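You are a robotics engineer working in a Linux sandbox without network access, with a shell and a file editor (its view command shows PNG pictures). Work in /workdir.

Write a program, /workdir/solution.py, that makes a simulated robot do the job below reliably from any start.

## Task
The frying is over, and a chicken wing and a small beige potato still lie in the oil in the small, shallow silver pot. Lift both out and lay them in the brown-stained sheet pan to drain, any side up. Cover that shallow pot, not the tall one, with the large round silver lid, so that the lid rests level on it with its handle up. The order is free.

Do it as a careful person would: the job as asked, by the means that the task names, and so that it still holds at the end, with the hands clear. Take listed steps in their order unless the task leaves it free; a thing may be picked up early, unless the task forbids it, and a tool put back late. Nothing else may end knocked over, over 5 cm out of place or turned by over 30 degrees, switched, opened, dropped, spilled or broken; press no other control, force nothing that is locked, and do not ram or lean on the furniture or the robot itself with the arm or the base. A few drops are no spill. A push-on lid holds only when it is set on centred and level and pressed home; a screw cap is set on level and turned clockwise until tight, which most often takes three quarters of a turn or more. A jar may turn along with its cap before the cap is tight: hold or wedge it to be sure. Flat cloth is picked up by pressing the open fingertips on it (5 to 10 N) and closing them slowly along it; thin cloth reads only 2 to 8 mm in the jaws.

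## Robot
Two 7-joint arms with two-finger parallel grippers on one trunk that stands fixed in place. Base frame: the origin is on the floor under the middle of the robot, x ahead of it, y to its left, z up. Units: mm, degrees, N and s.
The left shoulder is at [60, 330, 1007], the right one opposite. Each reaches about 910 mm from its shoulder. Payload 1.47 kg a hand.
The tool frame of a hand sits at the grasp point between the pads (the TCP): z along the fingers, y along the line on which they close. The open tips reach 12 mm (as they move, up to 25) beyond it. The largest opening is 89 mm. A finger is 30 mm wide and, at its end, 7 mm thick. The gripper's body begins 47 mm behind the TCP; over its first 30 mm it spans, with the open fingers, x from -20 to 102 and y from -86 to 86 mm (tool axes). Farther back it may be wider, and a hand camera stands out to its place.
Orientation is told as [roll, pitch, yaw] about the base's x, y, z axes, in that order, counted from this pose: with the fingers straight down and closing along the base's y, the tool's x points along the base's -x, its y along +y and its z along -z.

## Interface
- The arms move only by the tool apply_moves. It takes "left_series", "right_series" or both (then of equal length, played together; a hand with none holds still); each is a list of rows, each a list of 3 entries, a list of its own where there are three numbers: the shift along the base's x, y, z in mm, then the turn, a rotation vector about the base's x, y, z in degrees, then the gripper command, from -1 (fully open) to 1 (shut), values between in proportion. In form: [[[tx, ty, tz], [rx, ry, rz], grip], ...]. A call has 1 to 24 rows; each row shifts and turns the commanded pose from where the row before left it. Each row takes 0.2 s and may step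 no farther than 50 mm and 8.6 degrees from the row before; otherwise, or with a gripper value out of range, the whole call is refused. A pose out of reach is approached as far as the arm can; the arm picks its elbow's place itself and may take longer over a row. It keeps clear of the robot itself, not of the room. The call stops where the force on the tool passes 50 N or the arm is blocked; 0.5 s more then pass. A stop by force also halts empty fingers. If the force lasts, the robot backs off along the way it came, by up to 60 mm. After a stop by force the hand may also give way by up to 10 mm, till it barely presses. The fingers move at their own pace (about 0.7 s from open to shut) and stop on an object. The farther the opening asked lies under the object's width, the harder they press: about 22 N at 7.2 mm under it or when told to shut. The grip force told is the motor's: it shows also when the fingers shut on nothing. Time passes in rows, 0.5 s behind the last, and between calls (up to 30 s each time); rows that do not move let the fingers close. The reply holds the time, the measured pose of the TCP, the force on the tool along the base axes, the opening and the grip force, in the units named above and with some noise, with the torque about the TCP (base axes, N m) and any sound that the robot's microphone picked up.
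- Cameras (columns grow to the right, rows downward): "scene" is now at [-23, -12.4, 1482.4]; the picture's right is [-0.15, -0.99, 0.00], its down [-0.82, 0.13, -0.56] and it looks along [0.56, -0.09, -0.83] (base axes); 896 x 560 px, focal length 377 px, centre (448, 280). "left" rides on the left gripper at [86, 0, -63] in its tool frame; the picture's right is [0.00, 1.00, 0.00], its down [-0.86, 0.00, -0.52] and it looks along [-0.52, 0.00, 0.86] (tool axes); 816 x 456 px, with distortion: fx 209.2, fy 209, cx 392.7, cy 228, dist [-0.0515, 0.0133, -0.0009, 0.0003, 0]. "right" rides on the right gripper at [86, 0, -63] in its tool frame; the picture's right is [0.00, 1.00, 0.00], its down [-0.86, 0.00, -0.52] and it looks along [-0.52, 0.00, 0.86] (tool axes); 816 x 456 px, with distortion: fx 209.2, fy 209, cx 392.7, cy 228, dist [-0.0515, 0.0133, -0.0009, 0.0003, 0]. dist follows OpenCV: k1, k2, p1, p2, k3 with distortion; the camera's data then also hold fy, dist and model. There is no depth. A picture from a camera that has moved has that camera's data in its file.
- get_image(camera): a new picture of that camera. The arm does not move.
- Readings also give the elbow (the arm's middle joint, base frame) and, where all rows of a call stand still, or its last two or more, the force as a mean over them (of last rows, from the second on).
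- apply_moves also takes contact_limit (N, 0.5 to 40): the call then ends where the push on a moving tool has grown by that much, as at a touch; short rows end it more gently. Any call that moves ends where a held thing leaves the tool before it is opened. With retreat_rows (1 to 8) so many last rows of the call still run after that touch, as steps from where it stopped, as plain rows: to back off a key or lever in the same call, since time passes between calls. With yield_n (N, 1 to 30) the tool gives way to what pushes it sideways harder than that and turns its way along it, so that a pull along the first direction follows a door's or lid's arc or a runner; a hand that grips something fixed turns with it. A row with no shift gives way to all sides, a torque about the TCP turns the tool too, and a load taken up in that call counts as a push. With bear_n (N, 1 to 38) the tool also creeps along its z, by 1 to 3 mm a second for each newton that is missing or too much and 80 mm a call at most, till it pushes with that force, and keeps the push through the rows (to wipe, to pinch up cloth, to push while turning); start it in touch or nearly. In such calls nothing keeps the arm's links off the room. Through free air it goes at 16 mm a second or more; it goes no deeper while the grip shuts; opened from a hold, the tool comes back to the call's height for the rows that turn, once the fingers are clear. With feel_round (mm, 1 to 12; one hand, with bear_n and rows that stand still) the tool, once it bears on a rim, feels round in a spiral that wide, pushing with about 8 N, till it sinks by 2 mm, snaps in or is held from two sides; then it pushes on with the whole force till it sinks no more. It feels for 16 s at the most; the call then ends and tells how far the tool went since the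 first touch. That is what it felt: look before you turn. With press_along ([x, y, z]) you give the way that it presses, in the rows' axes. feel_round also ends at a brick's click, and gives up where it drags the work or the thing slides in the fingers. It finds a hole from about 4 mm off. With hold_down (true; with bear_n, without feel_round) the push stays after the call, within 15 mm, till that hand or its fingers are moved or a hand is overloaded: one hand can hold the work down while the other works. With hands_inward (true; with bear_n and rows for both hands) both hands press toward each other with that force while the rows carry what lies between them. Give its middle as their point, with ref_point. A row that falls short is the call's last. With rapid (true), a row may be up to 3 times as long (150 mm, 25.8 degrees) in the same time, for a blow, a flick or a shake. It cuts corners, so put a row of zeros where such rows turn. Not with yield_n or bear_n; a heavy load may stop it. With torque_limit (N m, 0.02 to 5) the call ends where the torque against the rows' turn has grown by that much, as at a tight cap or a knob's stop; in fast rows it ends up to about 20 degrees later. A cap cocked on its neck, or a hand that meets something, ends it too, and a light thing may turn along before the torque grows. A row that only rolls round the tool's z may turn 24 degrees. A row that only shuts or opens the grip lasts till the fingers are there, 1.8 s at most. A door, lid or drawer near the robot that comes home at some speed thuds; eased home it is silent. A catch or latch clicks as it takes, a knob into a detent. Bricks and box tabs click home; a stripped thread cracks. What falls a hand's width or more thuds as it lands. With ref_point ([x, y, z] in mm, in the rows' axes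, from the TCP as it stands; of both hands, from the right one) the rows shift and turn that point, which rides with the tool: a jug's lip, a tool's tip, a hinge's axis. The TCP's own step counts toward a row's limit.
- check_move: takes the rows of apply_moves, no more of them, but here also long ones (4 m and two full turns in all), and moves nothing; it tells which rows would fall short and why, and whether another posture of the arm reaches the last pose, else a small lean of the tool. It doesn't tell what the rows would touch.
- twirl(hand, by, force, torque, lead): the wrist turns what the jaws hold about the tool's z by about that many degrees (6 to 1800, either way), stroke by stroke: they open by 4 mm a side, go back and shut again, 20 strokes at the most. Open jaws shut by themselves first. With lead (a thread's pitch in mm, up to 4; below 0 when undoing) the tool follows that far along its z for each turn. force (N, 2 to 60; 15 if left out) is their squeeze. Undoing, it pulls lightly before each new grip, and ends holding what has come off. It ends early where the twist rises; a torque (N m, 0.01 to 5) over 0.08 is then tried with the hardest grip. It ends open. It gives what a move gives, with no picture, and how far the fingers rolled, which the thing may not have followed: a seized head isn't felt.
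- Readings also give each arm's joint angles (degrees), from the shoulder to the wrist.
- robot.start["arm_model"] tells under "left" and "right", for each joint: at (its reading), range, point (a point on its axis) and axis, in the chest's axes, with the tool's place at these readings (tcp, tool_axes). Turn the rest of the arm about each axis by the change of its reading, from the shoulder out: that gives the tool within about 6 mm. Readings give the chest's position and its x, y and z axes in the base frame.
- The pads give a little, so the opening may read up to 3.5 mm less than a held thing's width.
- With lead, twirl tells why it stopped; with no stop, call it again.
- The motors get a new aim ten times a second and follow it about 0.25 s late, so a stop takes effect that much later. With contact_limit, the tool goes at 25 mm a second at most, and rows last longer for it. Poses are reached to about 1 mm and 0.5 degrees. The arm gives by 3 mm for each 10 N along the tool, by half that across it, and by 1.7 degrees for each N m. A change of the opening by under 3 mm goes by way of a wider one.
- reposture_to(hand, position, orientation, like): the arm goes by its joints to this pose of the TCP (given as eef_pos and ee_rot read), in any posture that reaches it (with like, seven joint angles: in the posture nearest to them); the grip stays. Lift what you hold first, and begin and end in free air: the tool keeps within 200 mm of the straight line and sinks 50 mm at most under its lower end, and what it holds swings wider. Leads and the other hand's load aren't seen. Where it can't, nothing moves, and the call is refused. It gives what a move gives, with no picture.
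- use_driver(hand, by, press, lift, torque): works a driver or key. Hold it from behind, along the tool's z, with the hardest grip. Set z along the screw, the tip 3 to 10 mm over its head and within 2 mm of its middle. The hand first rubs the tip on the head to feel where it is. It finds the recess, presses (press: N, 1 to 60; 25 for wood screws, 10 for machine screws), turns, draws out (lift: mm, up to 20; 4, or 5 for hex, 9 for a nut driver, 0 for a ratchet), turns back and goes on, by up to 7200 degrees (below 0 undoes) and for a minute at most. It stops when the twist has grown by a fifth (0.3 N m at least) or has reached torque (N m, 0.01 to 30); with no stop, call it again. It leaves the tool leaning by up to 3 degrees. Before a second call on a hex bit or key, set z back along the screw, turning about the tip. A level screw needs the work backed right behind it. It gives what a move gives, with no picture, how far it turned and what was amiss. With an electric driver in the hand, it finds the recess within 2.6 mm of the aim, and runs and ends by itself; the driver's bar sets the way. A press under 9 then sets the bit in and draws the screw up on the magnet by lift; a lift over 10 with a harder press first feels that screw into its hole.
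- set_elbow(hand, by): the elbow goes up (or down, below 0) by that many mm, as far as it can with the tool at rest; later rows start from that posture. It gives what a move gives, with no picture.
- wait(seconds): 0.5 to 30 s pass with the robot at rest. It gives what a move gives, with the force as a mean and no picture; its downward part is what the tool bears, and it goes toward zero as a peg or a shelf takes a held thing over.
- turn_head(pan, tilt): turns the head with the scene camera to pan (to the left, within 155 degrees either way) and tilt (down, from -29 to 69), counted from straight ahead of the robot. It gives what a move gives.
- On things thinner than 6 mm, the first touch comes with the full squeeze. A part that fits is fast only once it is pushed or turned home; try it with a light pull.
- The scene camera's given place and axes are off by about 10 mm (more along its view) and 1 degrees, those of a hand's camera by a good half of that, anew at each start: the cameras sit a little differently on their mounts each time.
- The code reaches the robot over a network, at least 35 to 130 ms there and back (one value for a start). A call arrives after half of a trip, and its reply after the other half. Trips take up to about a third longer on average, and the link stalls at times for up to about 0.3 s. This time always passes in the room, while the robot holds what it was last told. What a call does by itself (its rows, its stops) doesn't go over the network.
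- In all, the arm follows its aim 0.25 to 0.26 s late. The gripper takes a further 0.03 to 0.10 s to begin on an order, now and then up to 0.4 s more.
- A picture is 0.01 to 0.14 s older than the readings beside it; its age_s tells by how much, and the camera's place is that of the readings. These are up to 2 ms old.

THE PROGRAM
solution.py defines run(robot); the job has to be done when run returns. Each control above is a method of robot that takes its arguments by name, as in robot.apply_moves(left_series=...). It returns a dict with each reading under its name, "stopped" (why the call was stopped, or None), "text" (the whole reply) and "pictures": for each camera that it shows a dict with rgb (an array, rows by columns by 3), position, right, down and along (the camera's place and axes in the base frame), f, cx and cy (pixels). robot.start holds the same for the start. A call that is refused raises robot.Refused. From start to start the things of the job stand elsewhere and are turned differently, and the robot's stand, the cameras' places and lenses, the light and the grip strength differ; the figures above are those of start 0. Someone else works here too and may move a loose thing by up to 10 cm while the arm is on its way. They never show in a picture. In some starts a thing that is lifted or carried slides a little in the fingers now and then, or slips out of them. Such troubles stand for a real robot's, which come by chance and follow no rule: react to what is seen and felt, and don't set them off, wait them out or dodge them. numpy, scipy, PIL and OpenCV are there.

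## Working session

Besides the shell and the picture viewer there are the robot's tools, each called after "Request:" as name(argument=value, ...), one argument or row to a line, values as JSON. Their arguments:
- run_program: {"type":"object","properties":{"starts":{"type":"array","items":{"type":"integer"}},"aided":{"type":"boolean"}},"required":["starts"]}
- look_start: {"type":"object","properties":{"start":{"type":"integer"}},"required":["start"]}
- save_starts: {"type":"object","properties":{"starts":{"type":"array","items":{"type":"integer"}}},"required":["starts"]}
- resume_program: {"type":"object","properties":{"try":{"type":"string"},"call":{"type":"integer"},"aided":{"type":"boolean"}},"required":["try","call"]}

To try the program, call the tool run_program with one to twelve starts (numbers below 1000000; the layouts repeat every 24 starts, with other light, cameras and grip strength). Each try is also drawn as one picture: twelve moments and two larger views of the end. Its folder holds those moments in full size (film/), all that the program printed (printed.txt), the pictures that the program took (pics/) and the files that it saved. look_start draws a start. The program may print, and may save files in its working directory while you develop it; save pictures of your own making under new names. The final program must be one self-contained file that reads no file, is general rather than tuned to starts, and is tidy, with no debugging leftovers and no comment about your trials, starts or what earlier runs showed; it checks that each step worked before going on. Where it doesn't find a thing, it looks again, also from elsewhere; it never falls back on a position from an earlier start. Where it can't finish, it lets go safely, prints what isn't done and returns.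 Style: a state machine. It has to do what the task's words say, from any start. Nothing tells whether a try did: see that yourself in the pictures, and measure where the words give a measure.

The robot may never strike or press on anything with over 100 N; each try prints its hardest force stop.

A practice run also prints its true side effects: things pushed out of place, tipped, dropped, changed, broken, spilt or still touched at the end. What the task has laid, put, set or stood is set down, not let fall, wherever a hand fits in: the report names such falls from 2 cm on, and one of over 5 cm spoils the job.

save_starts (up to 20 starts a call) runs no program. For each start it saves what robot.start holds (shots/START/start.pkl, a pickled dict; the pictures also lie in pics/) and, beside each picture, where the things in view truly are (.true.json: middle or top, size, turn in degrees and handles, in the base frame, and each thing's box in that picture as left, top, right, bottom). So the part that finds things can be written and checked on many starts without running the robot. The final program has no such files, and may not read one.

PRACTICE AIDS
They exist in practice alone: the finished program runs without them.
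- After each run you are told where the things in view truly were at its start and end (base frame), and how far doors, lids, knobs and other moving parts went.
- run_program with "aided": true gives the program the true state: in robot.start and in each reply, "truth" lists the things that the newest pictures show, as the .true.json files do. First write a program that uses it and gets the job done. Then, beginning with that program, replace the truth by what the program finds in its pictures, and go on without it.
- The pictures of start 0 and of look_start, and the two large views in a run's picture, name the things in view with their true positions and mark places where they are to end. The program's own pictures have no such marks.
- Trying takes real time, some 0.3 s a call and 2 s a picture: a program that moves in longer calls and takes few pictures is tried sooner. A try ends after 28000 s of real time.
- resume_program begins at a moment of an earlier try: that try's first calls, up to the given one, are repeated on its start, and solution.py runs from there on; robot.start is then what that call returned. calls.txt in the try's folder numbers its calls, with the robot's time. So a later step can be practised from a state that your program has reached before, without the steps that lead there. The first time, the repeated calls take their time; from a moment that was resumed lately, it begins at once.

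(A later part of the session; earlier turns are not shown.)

```bash
cd /workdir && cat build.sh && wc -l src/*.py debug.py && cat src/a_geom.py src/b_vision.py
```

```text
#!/bin/bash
cd /workdir; cat src/*.py > solution.py; [ "$1" = dev ] && cat debug.py >> solution.py; python -m pyflakes solution.py 2>/dev/null | grep -v redefinition; python -c "import ast;ast.parse(open('solution.py').read())"; wc -l solution.py
   60 src/a_geom.py
  136 src/b_vision.py
  140 src/c_find.py
  234 src/d_hand.py
  153 src/e_plan.py
  569 src/f_job.py
   49 debug.py
 1341 total
"""Lift a chicken wing and a potato out of the shallow pot into the sheet pan, then cover the pot.

Units are mm, degrees and newtons, in the robot's base frame unless a name says otherwise.
"""
from collections import Counter
from dataclasses import dataclass

import cv2
import numpy as np
from scipy import ndimage
from scipy.optimize import least_squares
from scipy.spatial import cKDTree
from scipy.spatial.transform import Rotation

# Sizes of the things; heights count from the surface that the thing stands on.
POT_RADIUS, POT_INNER, POT_LIP, POT_BASE = 115.0, 109.0, 119.0, 113.0
POT_HEIGHT, POT_FLOOR, POT_HANDLE_HEIGHT = 100.0, 3.5, 88.0
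LID_RADIUS, LID_GROOVE, LID_PLATE, LID_BAR = 165.0, (140.0, 151.0), 12.0, 40.0
PAN_HALF, PAN_RIM, PAN_FLOOR = (227.0, 164.0), 24.0, 3.0
FOOD_MIDDLE, FOOD_TOP = 17.0, 34.0
WORK_HEIGHTS = np.arange(690.0, 820.0, 15.0)
NEAR_HEIGHTS = np.arange(-36.0, 37.0, 12.0)

UP = np.array([0.0, 0.0, 1.0])


# ---------------------------------------------------------------------------- geometry

def rotation(vector):
    """Rotation matrix of a rotation vector in degrees."""
    return Rotation.from_rotvec(np.array(vector, float), degrees=True).as_matrix()


def turn_between(start, end):
    """Rotation vector, in degrees, that takes one orientation to another."""
    return Rotation.from_matrix(end @ start.T).as_rotvec(degrees=True)


def heading(angle):
    """Level unit vector(s) at an angle from the x axis."""
    angle = np.radians(angle)
    return np.stack([np.cos(angle), np.sin(angle), np.zeros_like(angle)], -1)


def bearing(vector):
    return float(np.degrees(np.arctan2(vector[1], vector[0])))


def wrap(angle):
    return (angle + 180.0) % 360.0 - 180.0


def flat_distance(a, b):
    return float(np.hypot(a[0] - b[0], a[1] - b[1]))


def at_height(point, z):
    return np.array([point[0], point[1], z], float)


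# ---------------------------------------------------------------------------- vision

class View:
    """A picture and its camera; `mount` corrects the camera's stated pose (shift, then turn)."""

    def __init__(self, picture, mount=np.zeros(6)):
        self.picture = picture
        axes = np.array([picture["right"], picture["down"], picture["along"]], float).T
        self.position = np.array(picture["position"], float) + axes @ mount[:3]
        self.axes = axes @ rotation(mount[3:])
        self.focal = np.array([picture["f"], picture.get("fy", picture["f"])], float)
        self.middle = np.array([picture["cx"], picture["cy"]], float)
        self.distortion = picture.get("dist", np.zeros(5))

    def project(self, points):
        """Pixels of points; far outside the picture for those beside or behind the camera."""
        local = (np.asarray(points, float) - self.position) @ self.axes
        ahead = local[..., 2] > 0.3 * np.linalg.norm(local, axis=-1)
        x, y = np.moveaxis(local[..., :2] / np.where(ahead, local[..., 2], np.inf)[..., None], -1, 0)
        k1, k2, p1, p2, k3 = self.distortion
        r2 = x * x + y * y
        scale = 1 + r2 * (k1 + r2 * (k2 + r2 * k3))
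        bent = np.stack([x * scale + 2 * p1 * x * y + p2 * (r2 + 2 * x * x),
                         y * scale + 2 * p2 * x * y + p1 * (r2 + 2 * y * y)], -1)
        return np.where(ahead[..., None], bent * self.focal + self.middle, -1000.0)

    def sample(self, points):
        """Colours at a 2-D array of points, and whether each lies in the picture."""
        pixels = self.project(points).astype(np.float32)
        rgb = np.asarray(self.picture["rgb"], np.float32)
        inside = ((pixels >= 0) & (pixels <= [rgb.shape[1] - 1, rgb.shape[0] - 1])).all(-1)
        return cv2.remap(rgb, pixels, None, cv2.INTER_LINEAR, borderMode=cv2.BORDER_REPLICATE), inside

    def brightness(self, points):
        """Log brightness, so that contrasts do not depend on the exposure."""
        colours, inside = self.sample(points)
        return np.log(colours.mean(-1) + 20.0), inside


def plane_grid(centre, half, step):
    """Points of a level square about `centre`; rows run along x and columns along y."""
    ticks = np.arange(-(half // step), half // step + 1) * step
    x, y = np.meshgrid(ticks, ticks, indexing="ij")
    return np.stack([x, y, np.zeros_like(x)], -1) + np.asarray(centre, float)


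def edge_field(view, grid):
    """Directions in which the picture darkens on a grid; strong edges have unit length."""
    level, inside = view.brightness(grid)
    level = cv2.GaussianBlur(level, (0, 0), 0.9)
    slope = -np.stack(np.gradient(level), -1)
    valid = ndimage.binary_erosion(inside, iterations=2)[..., None]
    return (valid * slope / (np.linalg.norm(slope, axis=-1, keepdims=True) + 0.02)).astype(np.float32)


def ring_score(view, grid, radius):
    """For every grid point, how well a bright disc of this radius about it fits the picture."""
    step = grid[1, 0, 0] - grid[0, 0, 0]
    offsets = plane_grid(np.zeros(3), radius + 3 * step, step)[..., :2]
    distance = np.linalg.norm(offsets, axis=-1, keepdims=True)
    weight = np.exp(-0.5 * ((distance - radius) / (0.7 * step)) ** 2)
    kernel = (weight / weight.sum() * offsets / np.maximum(distance, 1.0)).astype(np.float32)
    field = edge_field(view, grid)
    return sum(cv2.filter2D(field[..., i], -1, kernel[..., i], borderType=cv2.BORDER_CONSTANT)
               for i in (0, 1))


def search_rings(view, rings, around, half, heights):
    """Foot point and score of the best match of coaxial rings (radius, height, weight)."""
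    best = (None, -np.inf)
    for height in heights:
        grid = plane_grid(at_height(around, height), half + rings[0][0], 4.0)
        score = sum(weight * ring_score(view, grid + lift * UP, radius) for radius, lift, weight in rings)
        score[np.abs(grid[..., :2] - around[:2]).max(-1) > half] = -1.0
        index = np.unravel_index(score.argmax(), score.shape)
        if score[index] > best[1]:
            best = (grid[index], float(score[index]))
    return best


def rim_points(view, centre, radius, reach, frame=np.eye(3)):
    """Points near a circle where the picture darkens most sharply on the way outward."""
    outward = heading(np.arange(0.0, 360.0, 3.0)) @ frame.T
    offsets = np.arange(-reach - 2, reach + 2.1, 0.5)
    level, inside = view.brightness(centre + outward[:, None] * (radius + offsets)[:, None])
    fall = -ndimage.gaussian_filter1d(np.exp(level), 2.0, axis=1, order=1)[:, 4:-4]
    rows, peak = np.arange(len(fall)), fall.argmax(1).clip(1, fall.shape[1] - 2)
    before, top, after = (fall[rows, peak + i] for i in (-1, 0, 1))
    keep = inside.all(1) & (top > 1.5) & (top >= np.maximum(before, after))
    shift = 0.25 * (before - after) / np.minimum(before - 2 * top + after, -1e-6)
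    return (centre + outward * (radius + offsets[4:-4][peak] + shift)[:, None])[keep]


def rim_misfit(origin, rays, centre, radius, normal=UP):
    """How far outside a circle each ray passes."""
    hits = origin + rays * (((centre - origin) @ normal) / (rays @ normal))[:, None]
    return np.linalg.norm(hits - centre, axis=1) - radius


def robust_fit(misfit, start):
    return least_squares(misfit, start, loss="cauchy", f_scale=0.8).x


def fit_rim(view, centre, radius):
    """Middle of a level rim of known radius, and the share of the rim that confirms it."""
    for reach in (12, 5):
        rays = rim_points(view, centre, radius, reach) - view.position
        if len(rays) < 20:
            return centre, 0.0
        centre = robust_fit(lambda c: rim_misfit(view.position, rays, c, radius), centre)
    return centre, np.sum(np.abs(rim_misfit(view.position, rays, centre, radius)) < 1.5) / 120


def calibrate_mount(pictures, centres, radius):
    """Camera correction under which one rim, seen from several sides, is in one place.

    Returns the correction, the rim's middle and the worst picture's share of fitting points.
    """
    sights = []
    for picture, centre in zip(pictures, centres):
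        view = View(picture)
        points = rim_points(view, centre, radius, 4)
        points = points[np.abs(rim_misfit(view.position, points - view.position, centre, radius)) < 2]
        sights.append((picture, (points - view.position) @ view.axes))

    def misfits(x):
        views = [(View(picture, x[3:]), local) for picture, local in sights]
        return [rim_misfit(v.position, local @ v.axes.T, x[:3], radius) for v, local in views]

    prior = np.array([0.25, 0.25, 0.15, 2.0, 2.0, 2.0])
    start = np.r_[np.mean(centres, 0), np.zeros(6)]
    fit = least_squares(lambda x: np.concatenate(misfits(x) + [x[3:] * prior]), start,
                        loss="soft_l1", f_scale=0.8).x
    return fit[3:], fit[:3], min(np.mean(np.abs(m) < 1.2) for m in misfits(fit))
```

```bash
cd /workdir && cat src/c_find.py
```

```text
def tint(colours):
    """Log ratios red to green and green to blue, which shade and exposure leave alone."""
    level = np.log(np.asarray(colours, np.float32) + 8.0)
    return level[..., :2] - level[..., 1:]


def white_point(pictures):
    """Tint of grey things: most bright, unclipped pixels show concrete or bare metal."""
    pixels = np.concatenate([np.asarray(p["rgb"])[::4, ::4].reshape(-1, 3) for p in pictures])
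    return np.median(tint(pixels[(pixels.mean(1) > 90) & (pixels.max(1) < 250)]), 0)


def find_pot(view, around, half, heights):
    """Foot point of the shallow pot from a distant view, or None."""
    rings = [(POT_LIP, POT_HEIGHT, 1.0), (POT_BASE, 2.0, 0.6)]
    foot, score = search_rings(view, rings, around, half, heights)
    return foot if score > 0.7 else None


def measure_rim(view, foot, half, radius, height):
    """Foot point of a round thing near `foot` from a close view of its rim, or None."""
    heights = foot[2] + np.array([-12.0, 0.0, 12.0])
    rough, _ = search_rings(view, [(radius, height, 1.0)], foot, half, heights)
    centre, share = fit_rim(view, rough + height * UP, radius)
    return centre - height * UP if share > 0.5 else None


def find_pot_rim(view, foot):
    """Foot point of the pot from a close view, when its height is only roughly known."""
    rough, _ = search_rings(view, [(POT_LIP, POT_HEIGHT, 1.0)], foot, 150, foot[2] + np.arange(-60.0, 61.0, 10.0))
    return measure_rim(view, rough, 12, POT_LIP, POT_HEIGHT)


def pot_under_lid(view, around, half):
    """Foot point of the pot from the near half of its bottom edge alone."""
    return search_rings(view, [(POT_BASE, 2.0, 1.0)], around, half, [around[2]])[0]


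def pot_handle_bearing(view, pot):
    """Direction of the line through the pot's handles: two bright loops round dark holes."""
    bars = [(156, y) for y in range(-30, 31, 6)] + [(x, y) for x in range(126, 151, 6) for y in (-40, 40)]
    holes = [(137, y) for y in range(-20, 21, 5)]
    angles = np.arange(0.0, 360.0, 2.0)
    frames = np.stack([heading(angles), heading(angles + 90)], 1)
    bright, dark = (view.brightness(pot + POT_HANDLE_HEIGHT * UP + np.array(spots) @ frames)[0].mean(1)
                    for spots in (bars, holes))
    return float(angles[np.argmax((bright - dark).reshape(2, -1).sum(0))])


def find_lid(view, around, half):
    """Foot point of the lid from a distant view, or None."""
    rings = [(LID_RADIUS, LID_PLATE, 1.0), (LID_GROOVE[0], LID_PLATE, 0.5), (LID_GROOVE[1], LID_PLATE, -0.5)]
    foot, score = search_rings(view, rings, around, half, around[2] + NEAR_HEIGHTS)
    return at_height(foot, around[2]) if score > 0.7 else None


def lid_bar_bearing(view, lid):
    """Direction of the lid's bar handle, the only straight line on the smooth plate."""
    grid = plane_grid(lid + (LID_BAR - 10) * UP, 45, 1.0)
    level, _ = view.brightness(grid)
    along_x, along_y = np.gradient(cv2.GaussianBlur(level, (0, 0), 1.2))
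    middle = np.linalg.norm((grid - lid)[..., :2], axis=-1) < 28
    doubled = np.sum((along_x + 1j * along_y)[middle] ** 2)
    return float(np.degrees(np.angle(doubled)) / 2 + 90)


@dataclass
class Pan:
    centre: np.ndarray
    yaw: float

    def local(self, points):
        """Coordinates along and across the pan."""
        return (np.asarray(points) - self.centre) @ heading(np.array([self.yaw, self.yaw + 90.0])).T

    def margin(self, points):
        """How far points lie inside the pan's outer edge."""
        return (np.array(PAN_HALF) - np.abs(self.local(points))).min(-1)


def find_pan(view, white, around, half):
    """The pan as a thin bright rectangle round a brown patch, or None."""
    step = 4.0
    grid = plane_grid(around + PAN_RIM * UP, half + 280, step)
    colours, inside = view.sample(grid)
    shade = tint(colours) - white
    brown = (inside & (shade[..., 0] > 0.15) & (shade[..., 1] > 0.05)).astype(np.float32)
    ridge = cv2.morphologyEx(view.brightness(grid)[0], cv2.MORPH_TOPHAT, np.ones((5, 5)))
    ridge = inside * ridge / (ridge + 0.1)
    offsets = plane_grid(np.zeros(3), 290, step)
    within = np.abs(grid[..., :2] - around[:2]).max(-1) <= half
    best = (None, 0.5)
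    for yaw in np.arange(0.0, 180.0, 2.0):
        depth = Pan(np.zeros(3), yaw).margin(offsets)
        parts = [(ridge, np.exp(-0.5 * ((depth - 2.5) / 2.5) ** 2), 1.0), (brown, depth > 70, 0.4)]
        score = within * sum(weight * cv2.filter2D(image, -1, (kernel / kernel.sum()).astype(np.float32))
                             for image, kernel, weight in parts)
        index = np.unravel_index(score.argmax(), score.shape)
        if score[index] > best[1]:
            best = (Pan(grid[index] - PAN_RIM * UP, yaw), score[index])
    return best[0]


@dataclass
class Piece:
    """A piece of food: the middle of its thickest part, and its outline at that height."""
    name: str
    core: np.ndarray
    outline: np.ndarray

    def shifted(self, travel):
        return Piece(self.name, self.core + travel, self.outline + travel)


def food_masks(colours, white):
    red, yellow = np.moveaxis(cv2.GaussianBlur(tint(colours) - white, (0, 0), 1.2).astype(np.float32), -1, 0)
    clipped = colours[..., 0] > 250
    potato = (yellow > 0.17) & (yellow < 0.45) & (clipped | (red > 0.03)) & (red < 0.25)
    wing = (red > np.where(clipped, 0.04, 0.07)) & (red < 0.25) & (yellow < 0.13) & ~ndimage.binary_dilation(potato, iterations=3)
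    return {"potato": potato, "wing": wing}


def find_food(view, white, centre, half, allowed):
    """Pieces lying on the level of `centre` where `allowed(points)` holds, by name."""
    grid = plane_grid(centre + FOOD_MIDDLE * UP, half, 1.0)
    colours, inside = view.sample(grid)
    usable = inside & allowed(grid) & (colours.mean(-1) > 70)
    pieces = {}
    for name, mask in food_masks(colours, white).items():
        mask = ndimage.binary_fill_holes(ndimage.binary_opening(mask & usable, iterations=2))
        depth = ndimage.distance_transform_edt(mask)
        if depth.max() < 9:
            continue
        labels, _ = ndimage.label(mask)
        blob = labels == labels.flat[depth.argmax()]
        core = grid[blob & (depth > 0.8 * depth.max())].mean(0)
        pieces[name] = Piece(name, core, grid[blob & (depth < 1.2)])
    return pieces
```

```bash
cd /workdir && cat src/d_hand.py src/e_plan.py
```

```text
# ---------------------------------------------------------------------------- the hand

FULL_OPENING = 88.7
WRIST_REACH = 638.0
CAMERA_PLACE = np.array([86.0, 0.0, -63.0])
CAMERA_ALONG, CAMERA_UPWARD = np.array([-0.517, 0.0, 0.856]), np.array([0.856, 0.0, 0.517])
STRAIGHT_DOWN = np.diag([1.0, -1.0, -1.0])
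ZERO_ANGLES = np.diag([-1.0, 1.0, -1.0])


class Trouble(Exception):
    """A step did not go as planned."""


def tool_frame(direction, lean, yaw=None):
    """Tool axes with the fingers leaning toward `direction` and the camera facing `yaw`."""
    yaw = direction if yaw is None else yaw
    return rotation(-lean * heading(direction + 90.0)) @ rotation(yaw * UP) @ STRAIGHT_DOWN


def finger_tip(opening):
    """How far the tips reach beyond the TCP; they advance as the fingers close."""
    return np.sqrt(55.0 ** 2 - (opening / 2 - 9.0) ** 2) - 30.0


def box_points(*spans):
    """Points on the faces of a box."""
    ticks = [np.linspace(low, high, 2 + int((high - low) / 8)) for low, high in spans]
    points = np.stack(np.meshgrid(*ticks), -1).reshape(-1, 3)
    return points[np.isclose(points[..., None], spans).any((1, 2))]


def hand_points(opening):
    """Points on the surface of the gripper and its camera, in the tool frame."""
    tip, half = finger_tip(opening), opening / 2
    knuckle = [np.interp(opening, [0, 56, 89], path) for path in ([53, 78, 88], [-38, -52, -67])]
    links = np.vstack([np.linspace([half + 14, tip - 42], knuckle, 8),
                       np.linspace(knuckle, [50, knuckle[1] - 28], 6)])
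    finger = np.vstack([box_points((-15, 15), (half, half + 7), (tip - 40, tip)),
                        box_points((-8, 8), (half + 7, half + 14), (tip - 40, tip - 12)),
                        [(x, y, z) for x in (-8, 8) for y, z in links]])
    section = heading(np.arange(0.0, 360.0, 12.0))
    section = np.sign(section) * np.abs(section) ** 0.55
    body = [section * [np.interp(back, [47, 77, 150], [22, 28, 39]), 52, 0] - back * UP
            for back in range(47, 190, 8)]
    camera = box_points((-14, 14), (-14, 14), (-28, 0)) @ [CAMERA_UPWARD, [0, 1, 0], CAMERA_ALONG]
    return np.vstack([finger, finger * [1, -1, 1], *body, camera + CAMERA_PLACE,
                      box_points((-64, -32), (-20, 20), (-124, -80))])


class Hand:
    """One arm. Its paths circle the shoulder and never turn the wrist through its limit."""

    def __init__(self, robot, side):
        self.robot, self.side = robot, side
        self.reading = robot.start
        model = robot.start["arm_model"][side]
        self.shoulder = np.array(robot.start["chest position"]) + model["point"][0]
        self.base_sense = np.sign(model["axis"][0][2])
        self.grip = -1.0
        self.mount = np.zeros(6)

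    @property
    def position(self):
        return np.array(self.reading[f"{self.side}_eef_pos"], float)

    @property
    def frame(self):
        angles = self.reading[f"{self.side}_ee_rot"]
        return Rotation.from_euler("xyz", angles, degrees=True).as_matrix() @ ZERO_ANGLES

    @property
    def opening(self):
        return self.reading[f"{self.side}_gripper_width"]

    def bearing_to(self, point):
        return bearing(point - self.shoulder)

    def distance_to(self, point):
        return flat_distance(point, self.shoulder)

    def overreach(self, position, frame):
        """By how much poses lie beyond the arm's reach; negative where they are within it."""
        fingers = frame[..., 2]
        flange = position - 247.0 * fingers - self.shoulder
        along = np.sum(flange * fingers, -1)
        aside = np.sqrt(np.maximum(np.sum(flange ** 2, -1) - along ** 2, 0.0))
        return np.hypot(along, aside - 76.0) - WRIST_REACH

    def excess_lean(self, position, frame):
        """Degrees by which the fingers point outward too far; beyond that the wrist may flip over."""
        offset = (position - self.shoulder)[..., :2]
        radius = np.linalg.norm(offset, axis=-1)
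        outward = np.degrees(np.arcsin(np.sum(frame[..., :2, 2] * offset, -1) / radius))
        allowed = np.interp(radius, [330, 560, 720, 840, 900], [8, 17, 27, 44, 60])
        return outward - allowed - 0.12 * (position[..., 2] - self.shoulder[2] + 217)

    def suits(self, position, frame):
        return (self.overreach(position, frame) < 0) & (self.excess_lean(position, frame) < 0)

    def least_lean(self, position):
        """Smallest outward lean of the fingers that brings the TCP to a place."""
        direction = self.bearing_to(position)
        return next((lean for lean in range(0, 60) if self.overreach(position, tool_frame(direction, lean)) < 0), 60)

    def to_polar(self, position, frame):
        angle = self.bearing_to(position)
        local = rotation(-angle * UP) @ frame
        swing = np.cross(-UP, local[:, 2])
        swing *= np.degrees(np.arccos(np.clip(-local[2, 2], -1, 1))) / max(np.linalg.norm(swing), 1e-9)
        twist = bearing(rotation(-swing) @ local[:, 0])
        return np.array([self.distance_to(position), angle, position[2], *swing[:2], twist])

    def from_polar(self, polar):
        radius, angle, z, swing_x, swing_y, twist = polar
        frame = rotation(angle * UP) @ rotation([swing_x, swing_y, 0]) @ rotation(twist * UP) @ STRAIGHT_DOWN
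        return at_height(self.shoulder + radius * heading(angle), z), frame

    def rows(self, start, end, step):
        """Rows from one pose (position, frame) to another."""
        count = 1
        while True:
            poses = [self.from_polar(p) for p in np.linspace(self.to_polar(*start), self.to_polar(*end), count + 1)]
            rows = [(b[0] - a[0], turn_between(a[1], b[1])) for a, b in zip(poses, poses[1:])]
            excess = max(max(np.linalg.norm(shift) / step, np.linalg.norm(turn) / 8.0) for shift, turn in rows)
            if excess <= 1:
                return [[shift.tolist(), turn.tolist(), self.grip] for shift, turn in rows]
            count = int(np.ceil(count * excess))

    def still_row(self):
        return [[0.0, 0.0, 0.0], [0.0, 0.0, 0.0], self.grip]

    def play(self, rows, **options):
        """Play rows; returns why they were stopped, or None."""
        for first in range(0, len(rows), 24):
            self.reading = self.robot.apply_moves(**{f"{self.side}_series": rows[first:first + 24]}, **options)
            if self.reading["stopped"]:
                return self.reading["stopped"]
        return None

    def move(self, position, frame=None, step=45.0, **options):
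        """Move through free air."""
        frame = self.frame if frame is None else frame
        rows = self.rows((self.position, self.frame), (position, frame), step)
        stopped = self.play(rows + [self.still_row()], **options)
        if stopped:
            raise Trouble(f"the move was stopped: {stopped}")
        if np.linalg.norm(self.position - position) > 15:
            raise Trouble("the move fell short")

    def feel_toward(self, position, force, step):
        """Move until something is touched; returns whether it was."""
        rows = self.rows((self.position, self.frame), (position, self.frame), step)
        return bool(self.play(rows, contact_limit=force))

    def rise_to(self, z, step=45.0):
        if self.position[2] < z - 2:
            self.move(at_height(self.position, z), step=step)

    def open_to(self, opening):
        grip = float(np.clip(1 - 2 * opening / FULL_OPENING, -1, 1))
        if grip != self.grip:
            self.grip = grip
            self.play([self.still_row()])

    @property
    def flipped(self):
        angles = self.reading[f"{self.side}_joint angles"]
        return abs(angles[4]) > 110 or angles[5] < -5

    def stand_high(self, direction):
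        """Hold the hand above everything on the work surface, its camera looking this way."""
        top = self.park_pose()[0][2]
        self.open_to(FULL_OPENING)
        self.rise_to(top - 200)
        if self.flipped:
            self.unwind()
        self.move(self.shoulder + 450 * heading(self.bearing_to(self.position)) + (top - self.shoulder[2]) * UP,
                  tool_frame(self.bearing_to(self.position), 35))
        self.move(at_height(self.shoulder + 450 * heading(direction), top), tool_frame(direction, 35))

    def park_pose(self):
        angle = 75.0 if self.side == "left" else -75.0
        return self.shoulder + 330 * heading(angle) + 230 * UP, tool_frame(angle, 0)

    def unwind(self):
        """Swing out to the side, high over everything, into an elbow-up posture."""
        position, frame = self.park_pose()
        self.rise_to(position[2])
        angles = Rotation.from_matrix(frame @ ZERO_ANGLES).as_euler("xyz", degrees=True)
        like = [self.base_sense * self.bearing_to(position), -19.0, 0.0, 90.0, 0.0, 109.0, 0.0]
        self.reading = self.robot.reposture_to(hand=self.side, position=position.tolist(),
                                               orientation=angles.tolist(), like=like)

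    def can_reach(self, *poses):
        """Whether the arm can pass through these poses in turn."""
        poses = [(self.position, self.frame), *poses]
        rows = [row for start, end in zip(poses, poses[1:]) for row in self.rows(start, end, 45.0)]
        groups = np.array_split(np.arange(len(rows)), min(len(rows), 24))
        long_rows = []
        for group in groups:
            turn = np.eye(3)
            for index in group:
                turn = rotation(rows[index][1]) @ turn
            shift = np.sum([rows[index][0] for index in group], 0)
            long_rows.append([shift.tolist(), turn_between(np.eye(3), turn).tolist(), self.grip])
        reply = self.robot.check_move(**{f"{self.side}_series": long_rows})
        return f"{self.side} hand would fall short" not in reply

    def look(self):
        return View(self.robot.get_image(camera=self.side)["pictures"][self.side], self.mount)

    def look_at(self, target, distance, lean, aside=0.0, twist=0.0, ahead=0.2):
        """Picture of a point from a distance; `ahead` moves it up the picture, off the fingers."""
        radial = self.bearing_to(target)
        outward = heading(radial)
        sight = tool_frame(radial + aside, lean, radial + twist) @ (CAMERA_ALONG + ahead * CAMERA_UPWARD)
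        camera = target - distance * sight
        camera += outward * max(0.0, 400.0 - (camera - self.shoulder) @ outward)
        for change in sorted(range(-15, 11), key=abs):
            frame = tool_frame(radial + aside, lean + change, radial + twist)
            position = camera - frame @ CAMERA_PLACE
            if self.suits(position, frame):
                break
        else:
            frame = tool_frame(radial + aside, lean, radial + twist)
            position = camera - frame @ CAMERA_PLACE
            for _ in range(3):
                position -= outward * max(0.0, self.overreach(position, frame))
        self.open_to(FULL_OPENING)
        self.move(position, frame)
        return self.look()


# ---------------------------------------------------------------------------- planning

ROOM = 9.0
PUSH_OPENING = 12.0


def candidate_frames(direction, tilt):
    """Orientations, with their lean and twist, for a place in this direction from the shoulder.

    The fingers close within `tilt` of level, and the body and camera stay well above their tips.
    """
    sets = np.array([(aside, lean, twist) for lean in range(0, 57, 4) for twist in range(-140, 141, 7)
                     for aside in (range(-60, 61, 15) if lean else [0])], float)
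    swings = rotation(-sets[:, 1:2] * heading(direction + sets[:, 0] + 90.0))
    frames = swings @ rotation((direction + sets[:, 2:]) * UP) @ STRAIGHT_DOWN
    shape = hand_points(50.0)
    heights = frames[:, 2] @ shape.T
    keep = heights[:, shape[:, 2] < -45].min(1) - heights[:, shape[:, 2] > 0].min(1) > 33
    keep &= np.abs(frames[:, 2, 1]) < np.sin(np.radians(tilt))
    return frames[keep], sets[keep, 1], np.abs(sets[keep, 2])


def placed(points, positions, frames):
    """Points of the tool frame in the base frame, for each pose."""
    return points @ np.swapaxes(frames, -1, -2) + positions[..., None, :]


def pot_clearance(points, pot):
    """Least distance of each set of points from the pot's wall."""
    aside = np.abs(np.hypot(points[..., 0] - pot[0], points[..., 1] - pot[1]) - (POT_RADIUS + POT_INNER) / 2)
    aside -= (POT_RADIUS - POT_INNER) / 2
    above = points[..., 2] - pot[2] - POT_HEIGHT
    return np.where((aside > 0) & (above > 0), np.hypot(aside, above), np.maximum(aside, above)).min(-1)


@dataclass
class Grasp:
    piece: Piece
    position: np.ndarray
    frame: np.ndarray
    width: float
    opening: float
    clearance: float
    merit: float


def pinch(piece, frames):
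    """For each frame: the point between the pads' contacts, their distance, and their skew."""
    across = frames[:, :, 1] * [1, 1, 0]
    across /= np.linalg.norm(across, axis=1, keepdims=True)
    along = np.cross(UP, across)
    u, v = ((piece.outline - piece.core) @ axis.T for axis in (across, along))
    extents, contacts = [], []
    for sign in (1, -1):
        out = np.where(np.abs(v) < 22, sign * u, -100.0)
        touching = out > out.max(0) - 1.2
        extents.append(out.max(0))
        contacts.append((v * touching).sum(0) / touching.sum(0))
    width = extents[0] + extents[1]
    middle = piece.core + across * (extents[0] - extents[1])[:, None] / 2
    middle += along * (contacts[0] + contacts[1])[:, None] / 2
    return middle, width, np.degrees(np.arctan2(np.abs(contacts[0] - contacts[1]), width))


def plan_grasp(hand, piece, neighbours, pot):
    """The grasp that best keeps off the pot and other food, reaching down to the piece's floor."""
    frames, leans, twists = candidate_frames(hand.bearing_to(piece.core), 21.0)
    middles, widths, skews = pinch(piece, frames)
    tilts = np.degrees(np.arcsin(np.abs(frames[:, 2, 1])))
    corner = 15 * np.abs(frames[:, 2, 0]) + (widths / 2 + 7) * np.abs(frames[:, 2, 1])
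    depth = np.maximum((FOOD_MIDDLE - 1 - corner) / -frames[:, 2, 2], 4.0)
    tips = middles + frames[:, :, 2] * depth[:, None]
    tips[:, 2] = piece.core[2] - FOOD_MIDDLE + 1 + corner
    positions = tips - frames[:, :, 2] * finger_tip(np.minimum(widths, FULL_OPENING))[:, None]
    usable = (skews < 22) & (widths < 64) & hand.suits(positions, frames)
    openings = np.round((widths + 22) / 4) * 4
    best = None
    for opening in np.unique(openings[usable]):
        group = np.flatnonzero(usable & (openings == opening))
        shape = np.vstack([hand_points(opening), hand_points(opening - 24)])
        clearance = pot_clearance(placed(shape, positions[group], frames[group]), pot)
        fingers = placed(shape[shape[:, 2] > -5][::2], positions[group], frames[group])
        for other in neighbours:
            gaps = cKDTree(other.outline).query(fingers * [1, 1, 0] + other.core[2] * UP)[0].min(1)
            clearance = np.minimum(clearance, gaps + 5)
        merits = (np.minimum(clearance, 18) - 0.25 * skews[group] - 0.3 * tilts[group]
                  - 0.04 * leans[group] - 0.01 * twists[group] - 0.1 * widths[group])
        top = merits.argmax()
        if best is None or merits[top] > best.merit:
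            index = group[top]
            best = Grasp(piece, positions[index], frames[index], widths[index], opening, clearance[top], merits[top])
    return best


def plan_push(hand, piece, travel, pot):
    """Pose with the fingertips on the back slope of a piece, to push it along from, or None."""
    way = travel / np.linalg.norm(travel)
    aside = np.cross(UP, way)
    middle = piece.core + aside * ((piece.outline.mean(0) - piece.core) @ aside) / 2
    frames, _, twists = candidate_frames(hand.bearing_to(piece.core), 6.0)
    face = np.array([(x, y, 0) for x in np.arange(-15.0, 16.0, 1.5) for y in (-12, -6, 6, 12)])
    faces = face @ np.swapaxes(frames, 1, 2)
    shape, radius = hand_points(PUSH_OPENING), FOOD_TOP - FOOD_MIDDLE
    best = (None, -np.inf)
    for back in range(4, 37, 4):
        spots = faces[..., :2] - back * way[:2]
        lifts = np.sqrt(np.maximum(radius ** 2 - np.sum(spots ** 2, -1), 9.0)) - faces[..., 2]
        contacts = spots[np.arange(len(frames)), lifts.argmax(1)]
        slopes = np.minimum(-contacts @ way[:2] / radius, 0.8)
        positions = middle - back * way + np.outer(lifts.max(1), UP) - finger_tip(PUSH_OPENING) * frames[:, :, 2]
        usable = np.flatnonzero((slopes > 0.25) & (np.abs(contacts @ aside[:2]) < 9)
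                                & hand.suits(positions, frames) & hand.suits(positions + travel, frames))
        clearances = np.minimum(*(pot_clearance(placed(shape, end, frames[usable]), pot)
                                  for end in (positions[usable], positions[usable] + travel)))
        for index, clearance in zip(usable, clearances):
            merit = (min(clearance, 9) + 6 * slopes[index] - 0.05 * back - 0.01 * twists[index]
                     - 5 * abs(frames[index, :, 1] @ way))
            if clearance > 1 and merit > best[1]:
                best = ((positions[index], frames[index]), merit); plan_push.info = (back, slopes[index].round(2), round(clearance))
    return best[0]


def plan_shift(hand, piece, pot):
    """The travel toward the pot's middle after which a piece is best grasped, or None."""
    outward = heading(hand.bearing_to(pot))
    travels = [(pot + offset * outward - piece.core) * [1, 1, 0] for offset in (-16, -8, 0, 8, 16, 24)]
    grasps = [(plan_grasp(hand, piece.shifted(travel), [], pot), travel) for travel in travels]
    grasps = [(grasp.merit, travel) for grasp, travel in grasps if grasp and grasp.clearance > ROOM + 2]
    return max(grasps, key=lambda pair: pair[0])[1] if grasps else None


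def plan_lay(hand, held, pan, taken, pot):
    """Pose in which a held piece (given in the tool frame) meets the pan's floor, or None."""
    spots = plane_grid(pan.centre + PAN_FLOOR * UP, 280, 12.0).reshape(-1, 3)
    spots = spots[pan.margin(spots) > 75]
    for other in taken:
        spots = spots[np.linalg.norm((spots - other)[:, :2], axis=1) > 115]
    frames, leans, twists = candidate_frames(hand.bearing_to(pan.centre), 12.0)
    cores = frames @ held.core
    outlines = placed(held.outline[::6], -cores, frames)
    gripper = placed(hand_points(hand.opening), -cores, frames)[..., 2].min(1)
    heights = np.max([np.full(len(frames), FOOD_MIDDLE), 6 - outlines[..., 2].min(1), -gripper], 0)
    positions = spots[:, None] + heights[:, None] * UP - cores
    margins = pan.margin(spots[:, None, None] + outlines).min(-1)
    costs = (heights + 0.1 * np.ptp(outlines[..., 2], axis=1) + 0.02 * twists + 0.03 * leans
             + 0.25 * np.maximum(75 - margins, 0) + 0.02 * np.linalg.norm(spots - pot, axis=1)[:, None])
    costs[~hand.suits(positions, frames) | (margins < 42)] = np.inf
    if not np.isfinite(costs).any():
        return None
    spot, index = np.unravel_index(costs.argmin(), costs.shape)
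    return positions[spot, index], frames[index]
```

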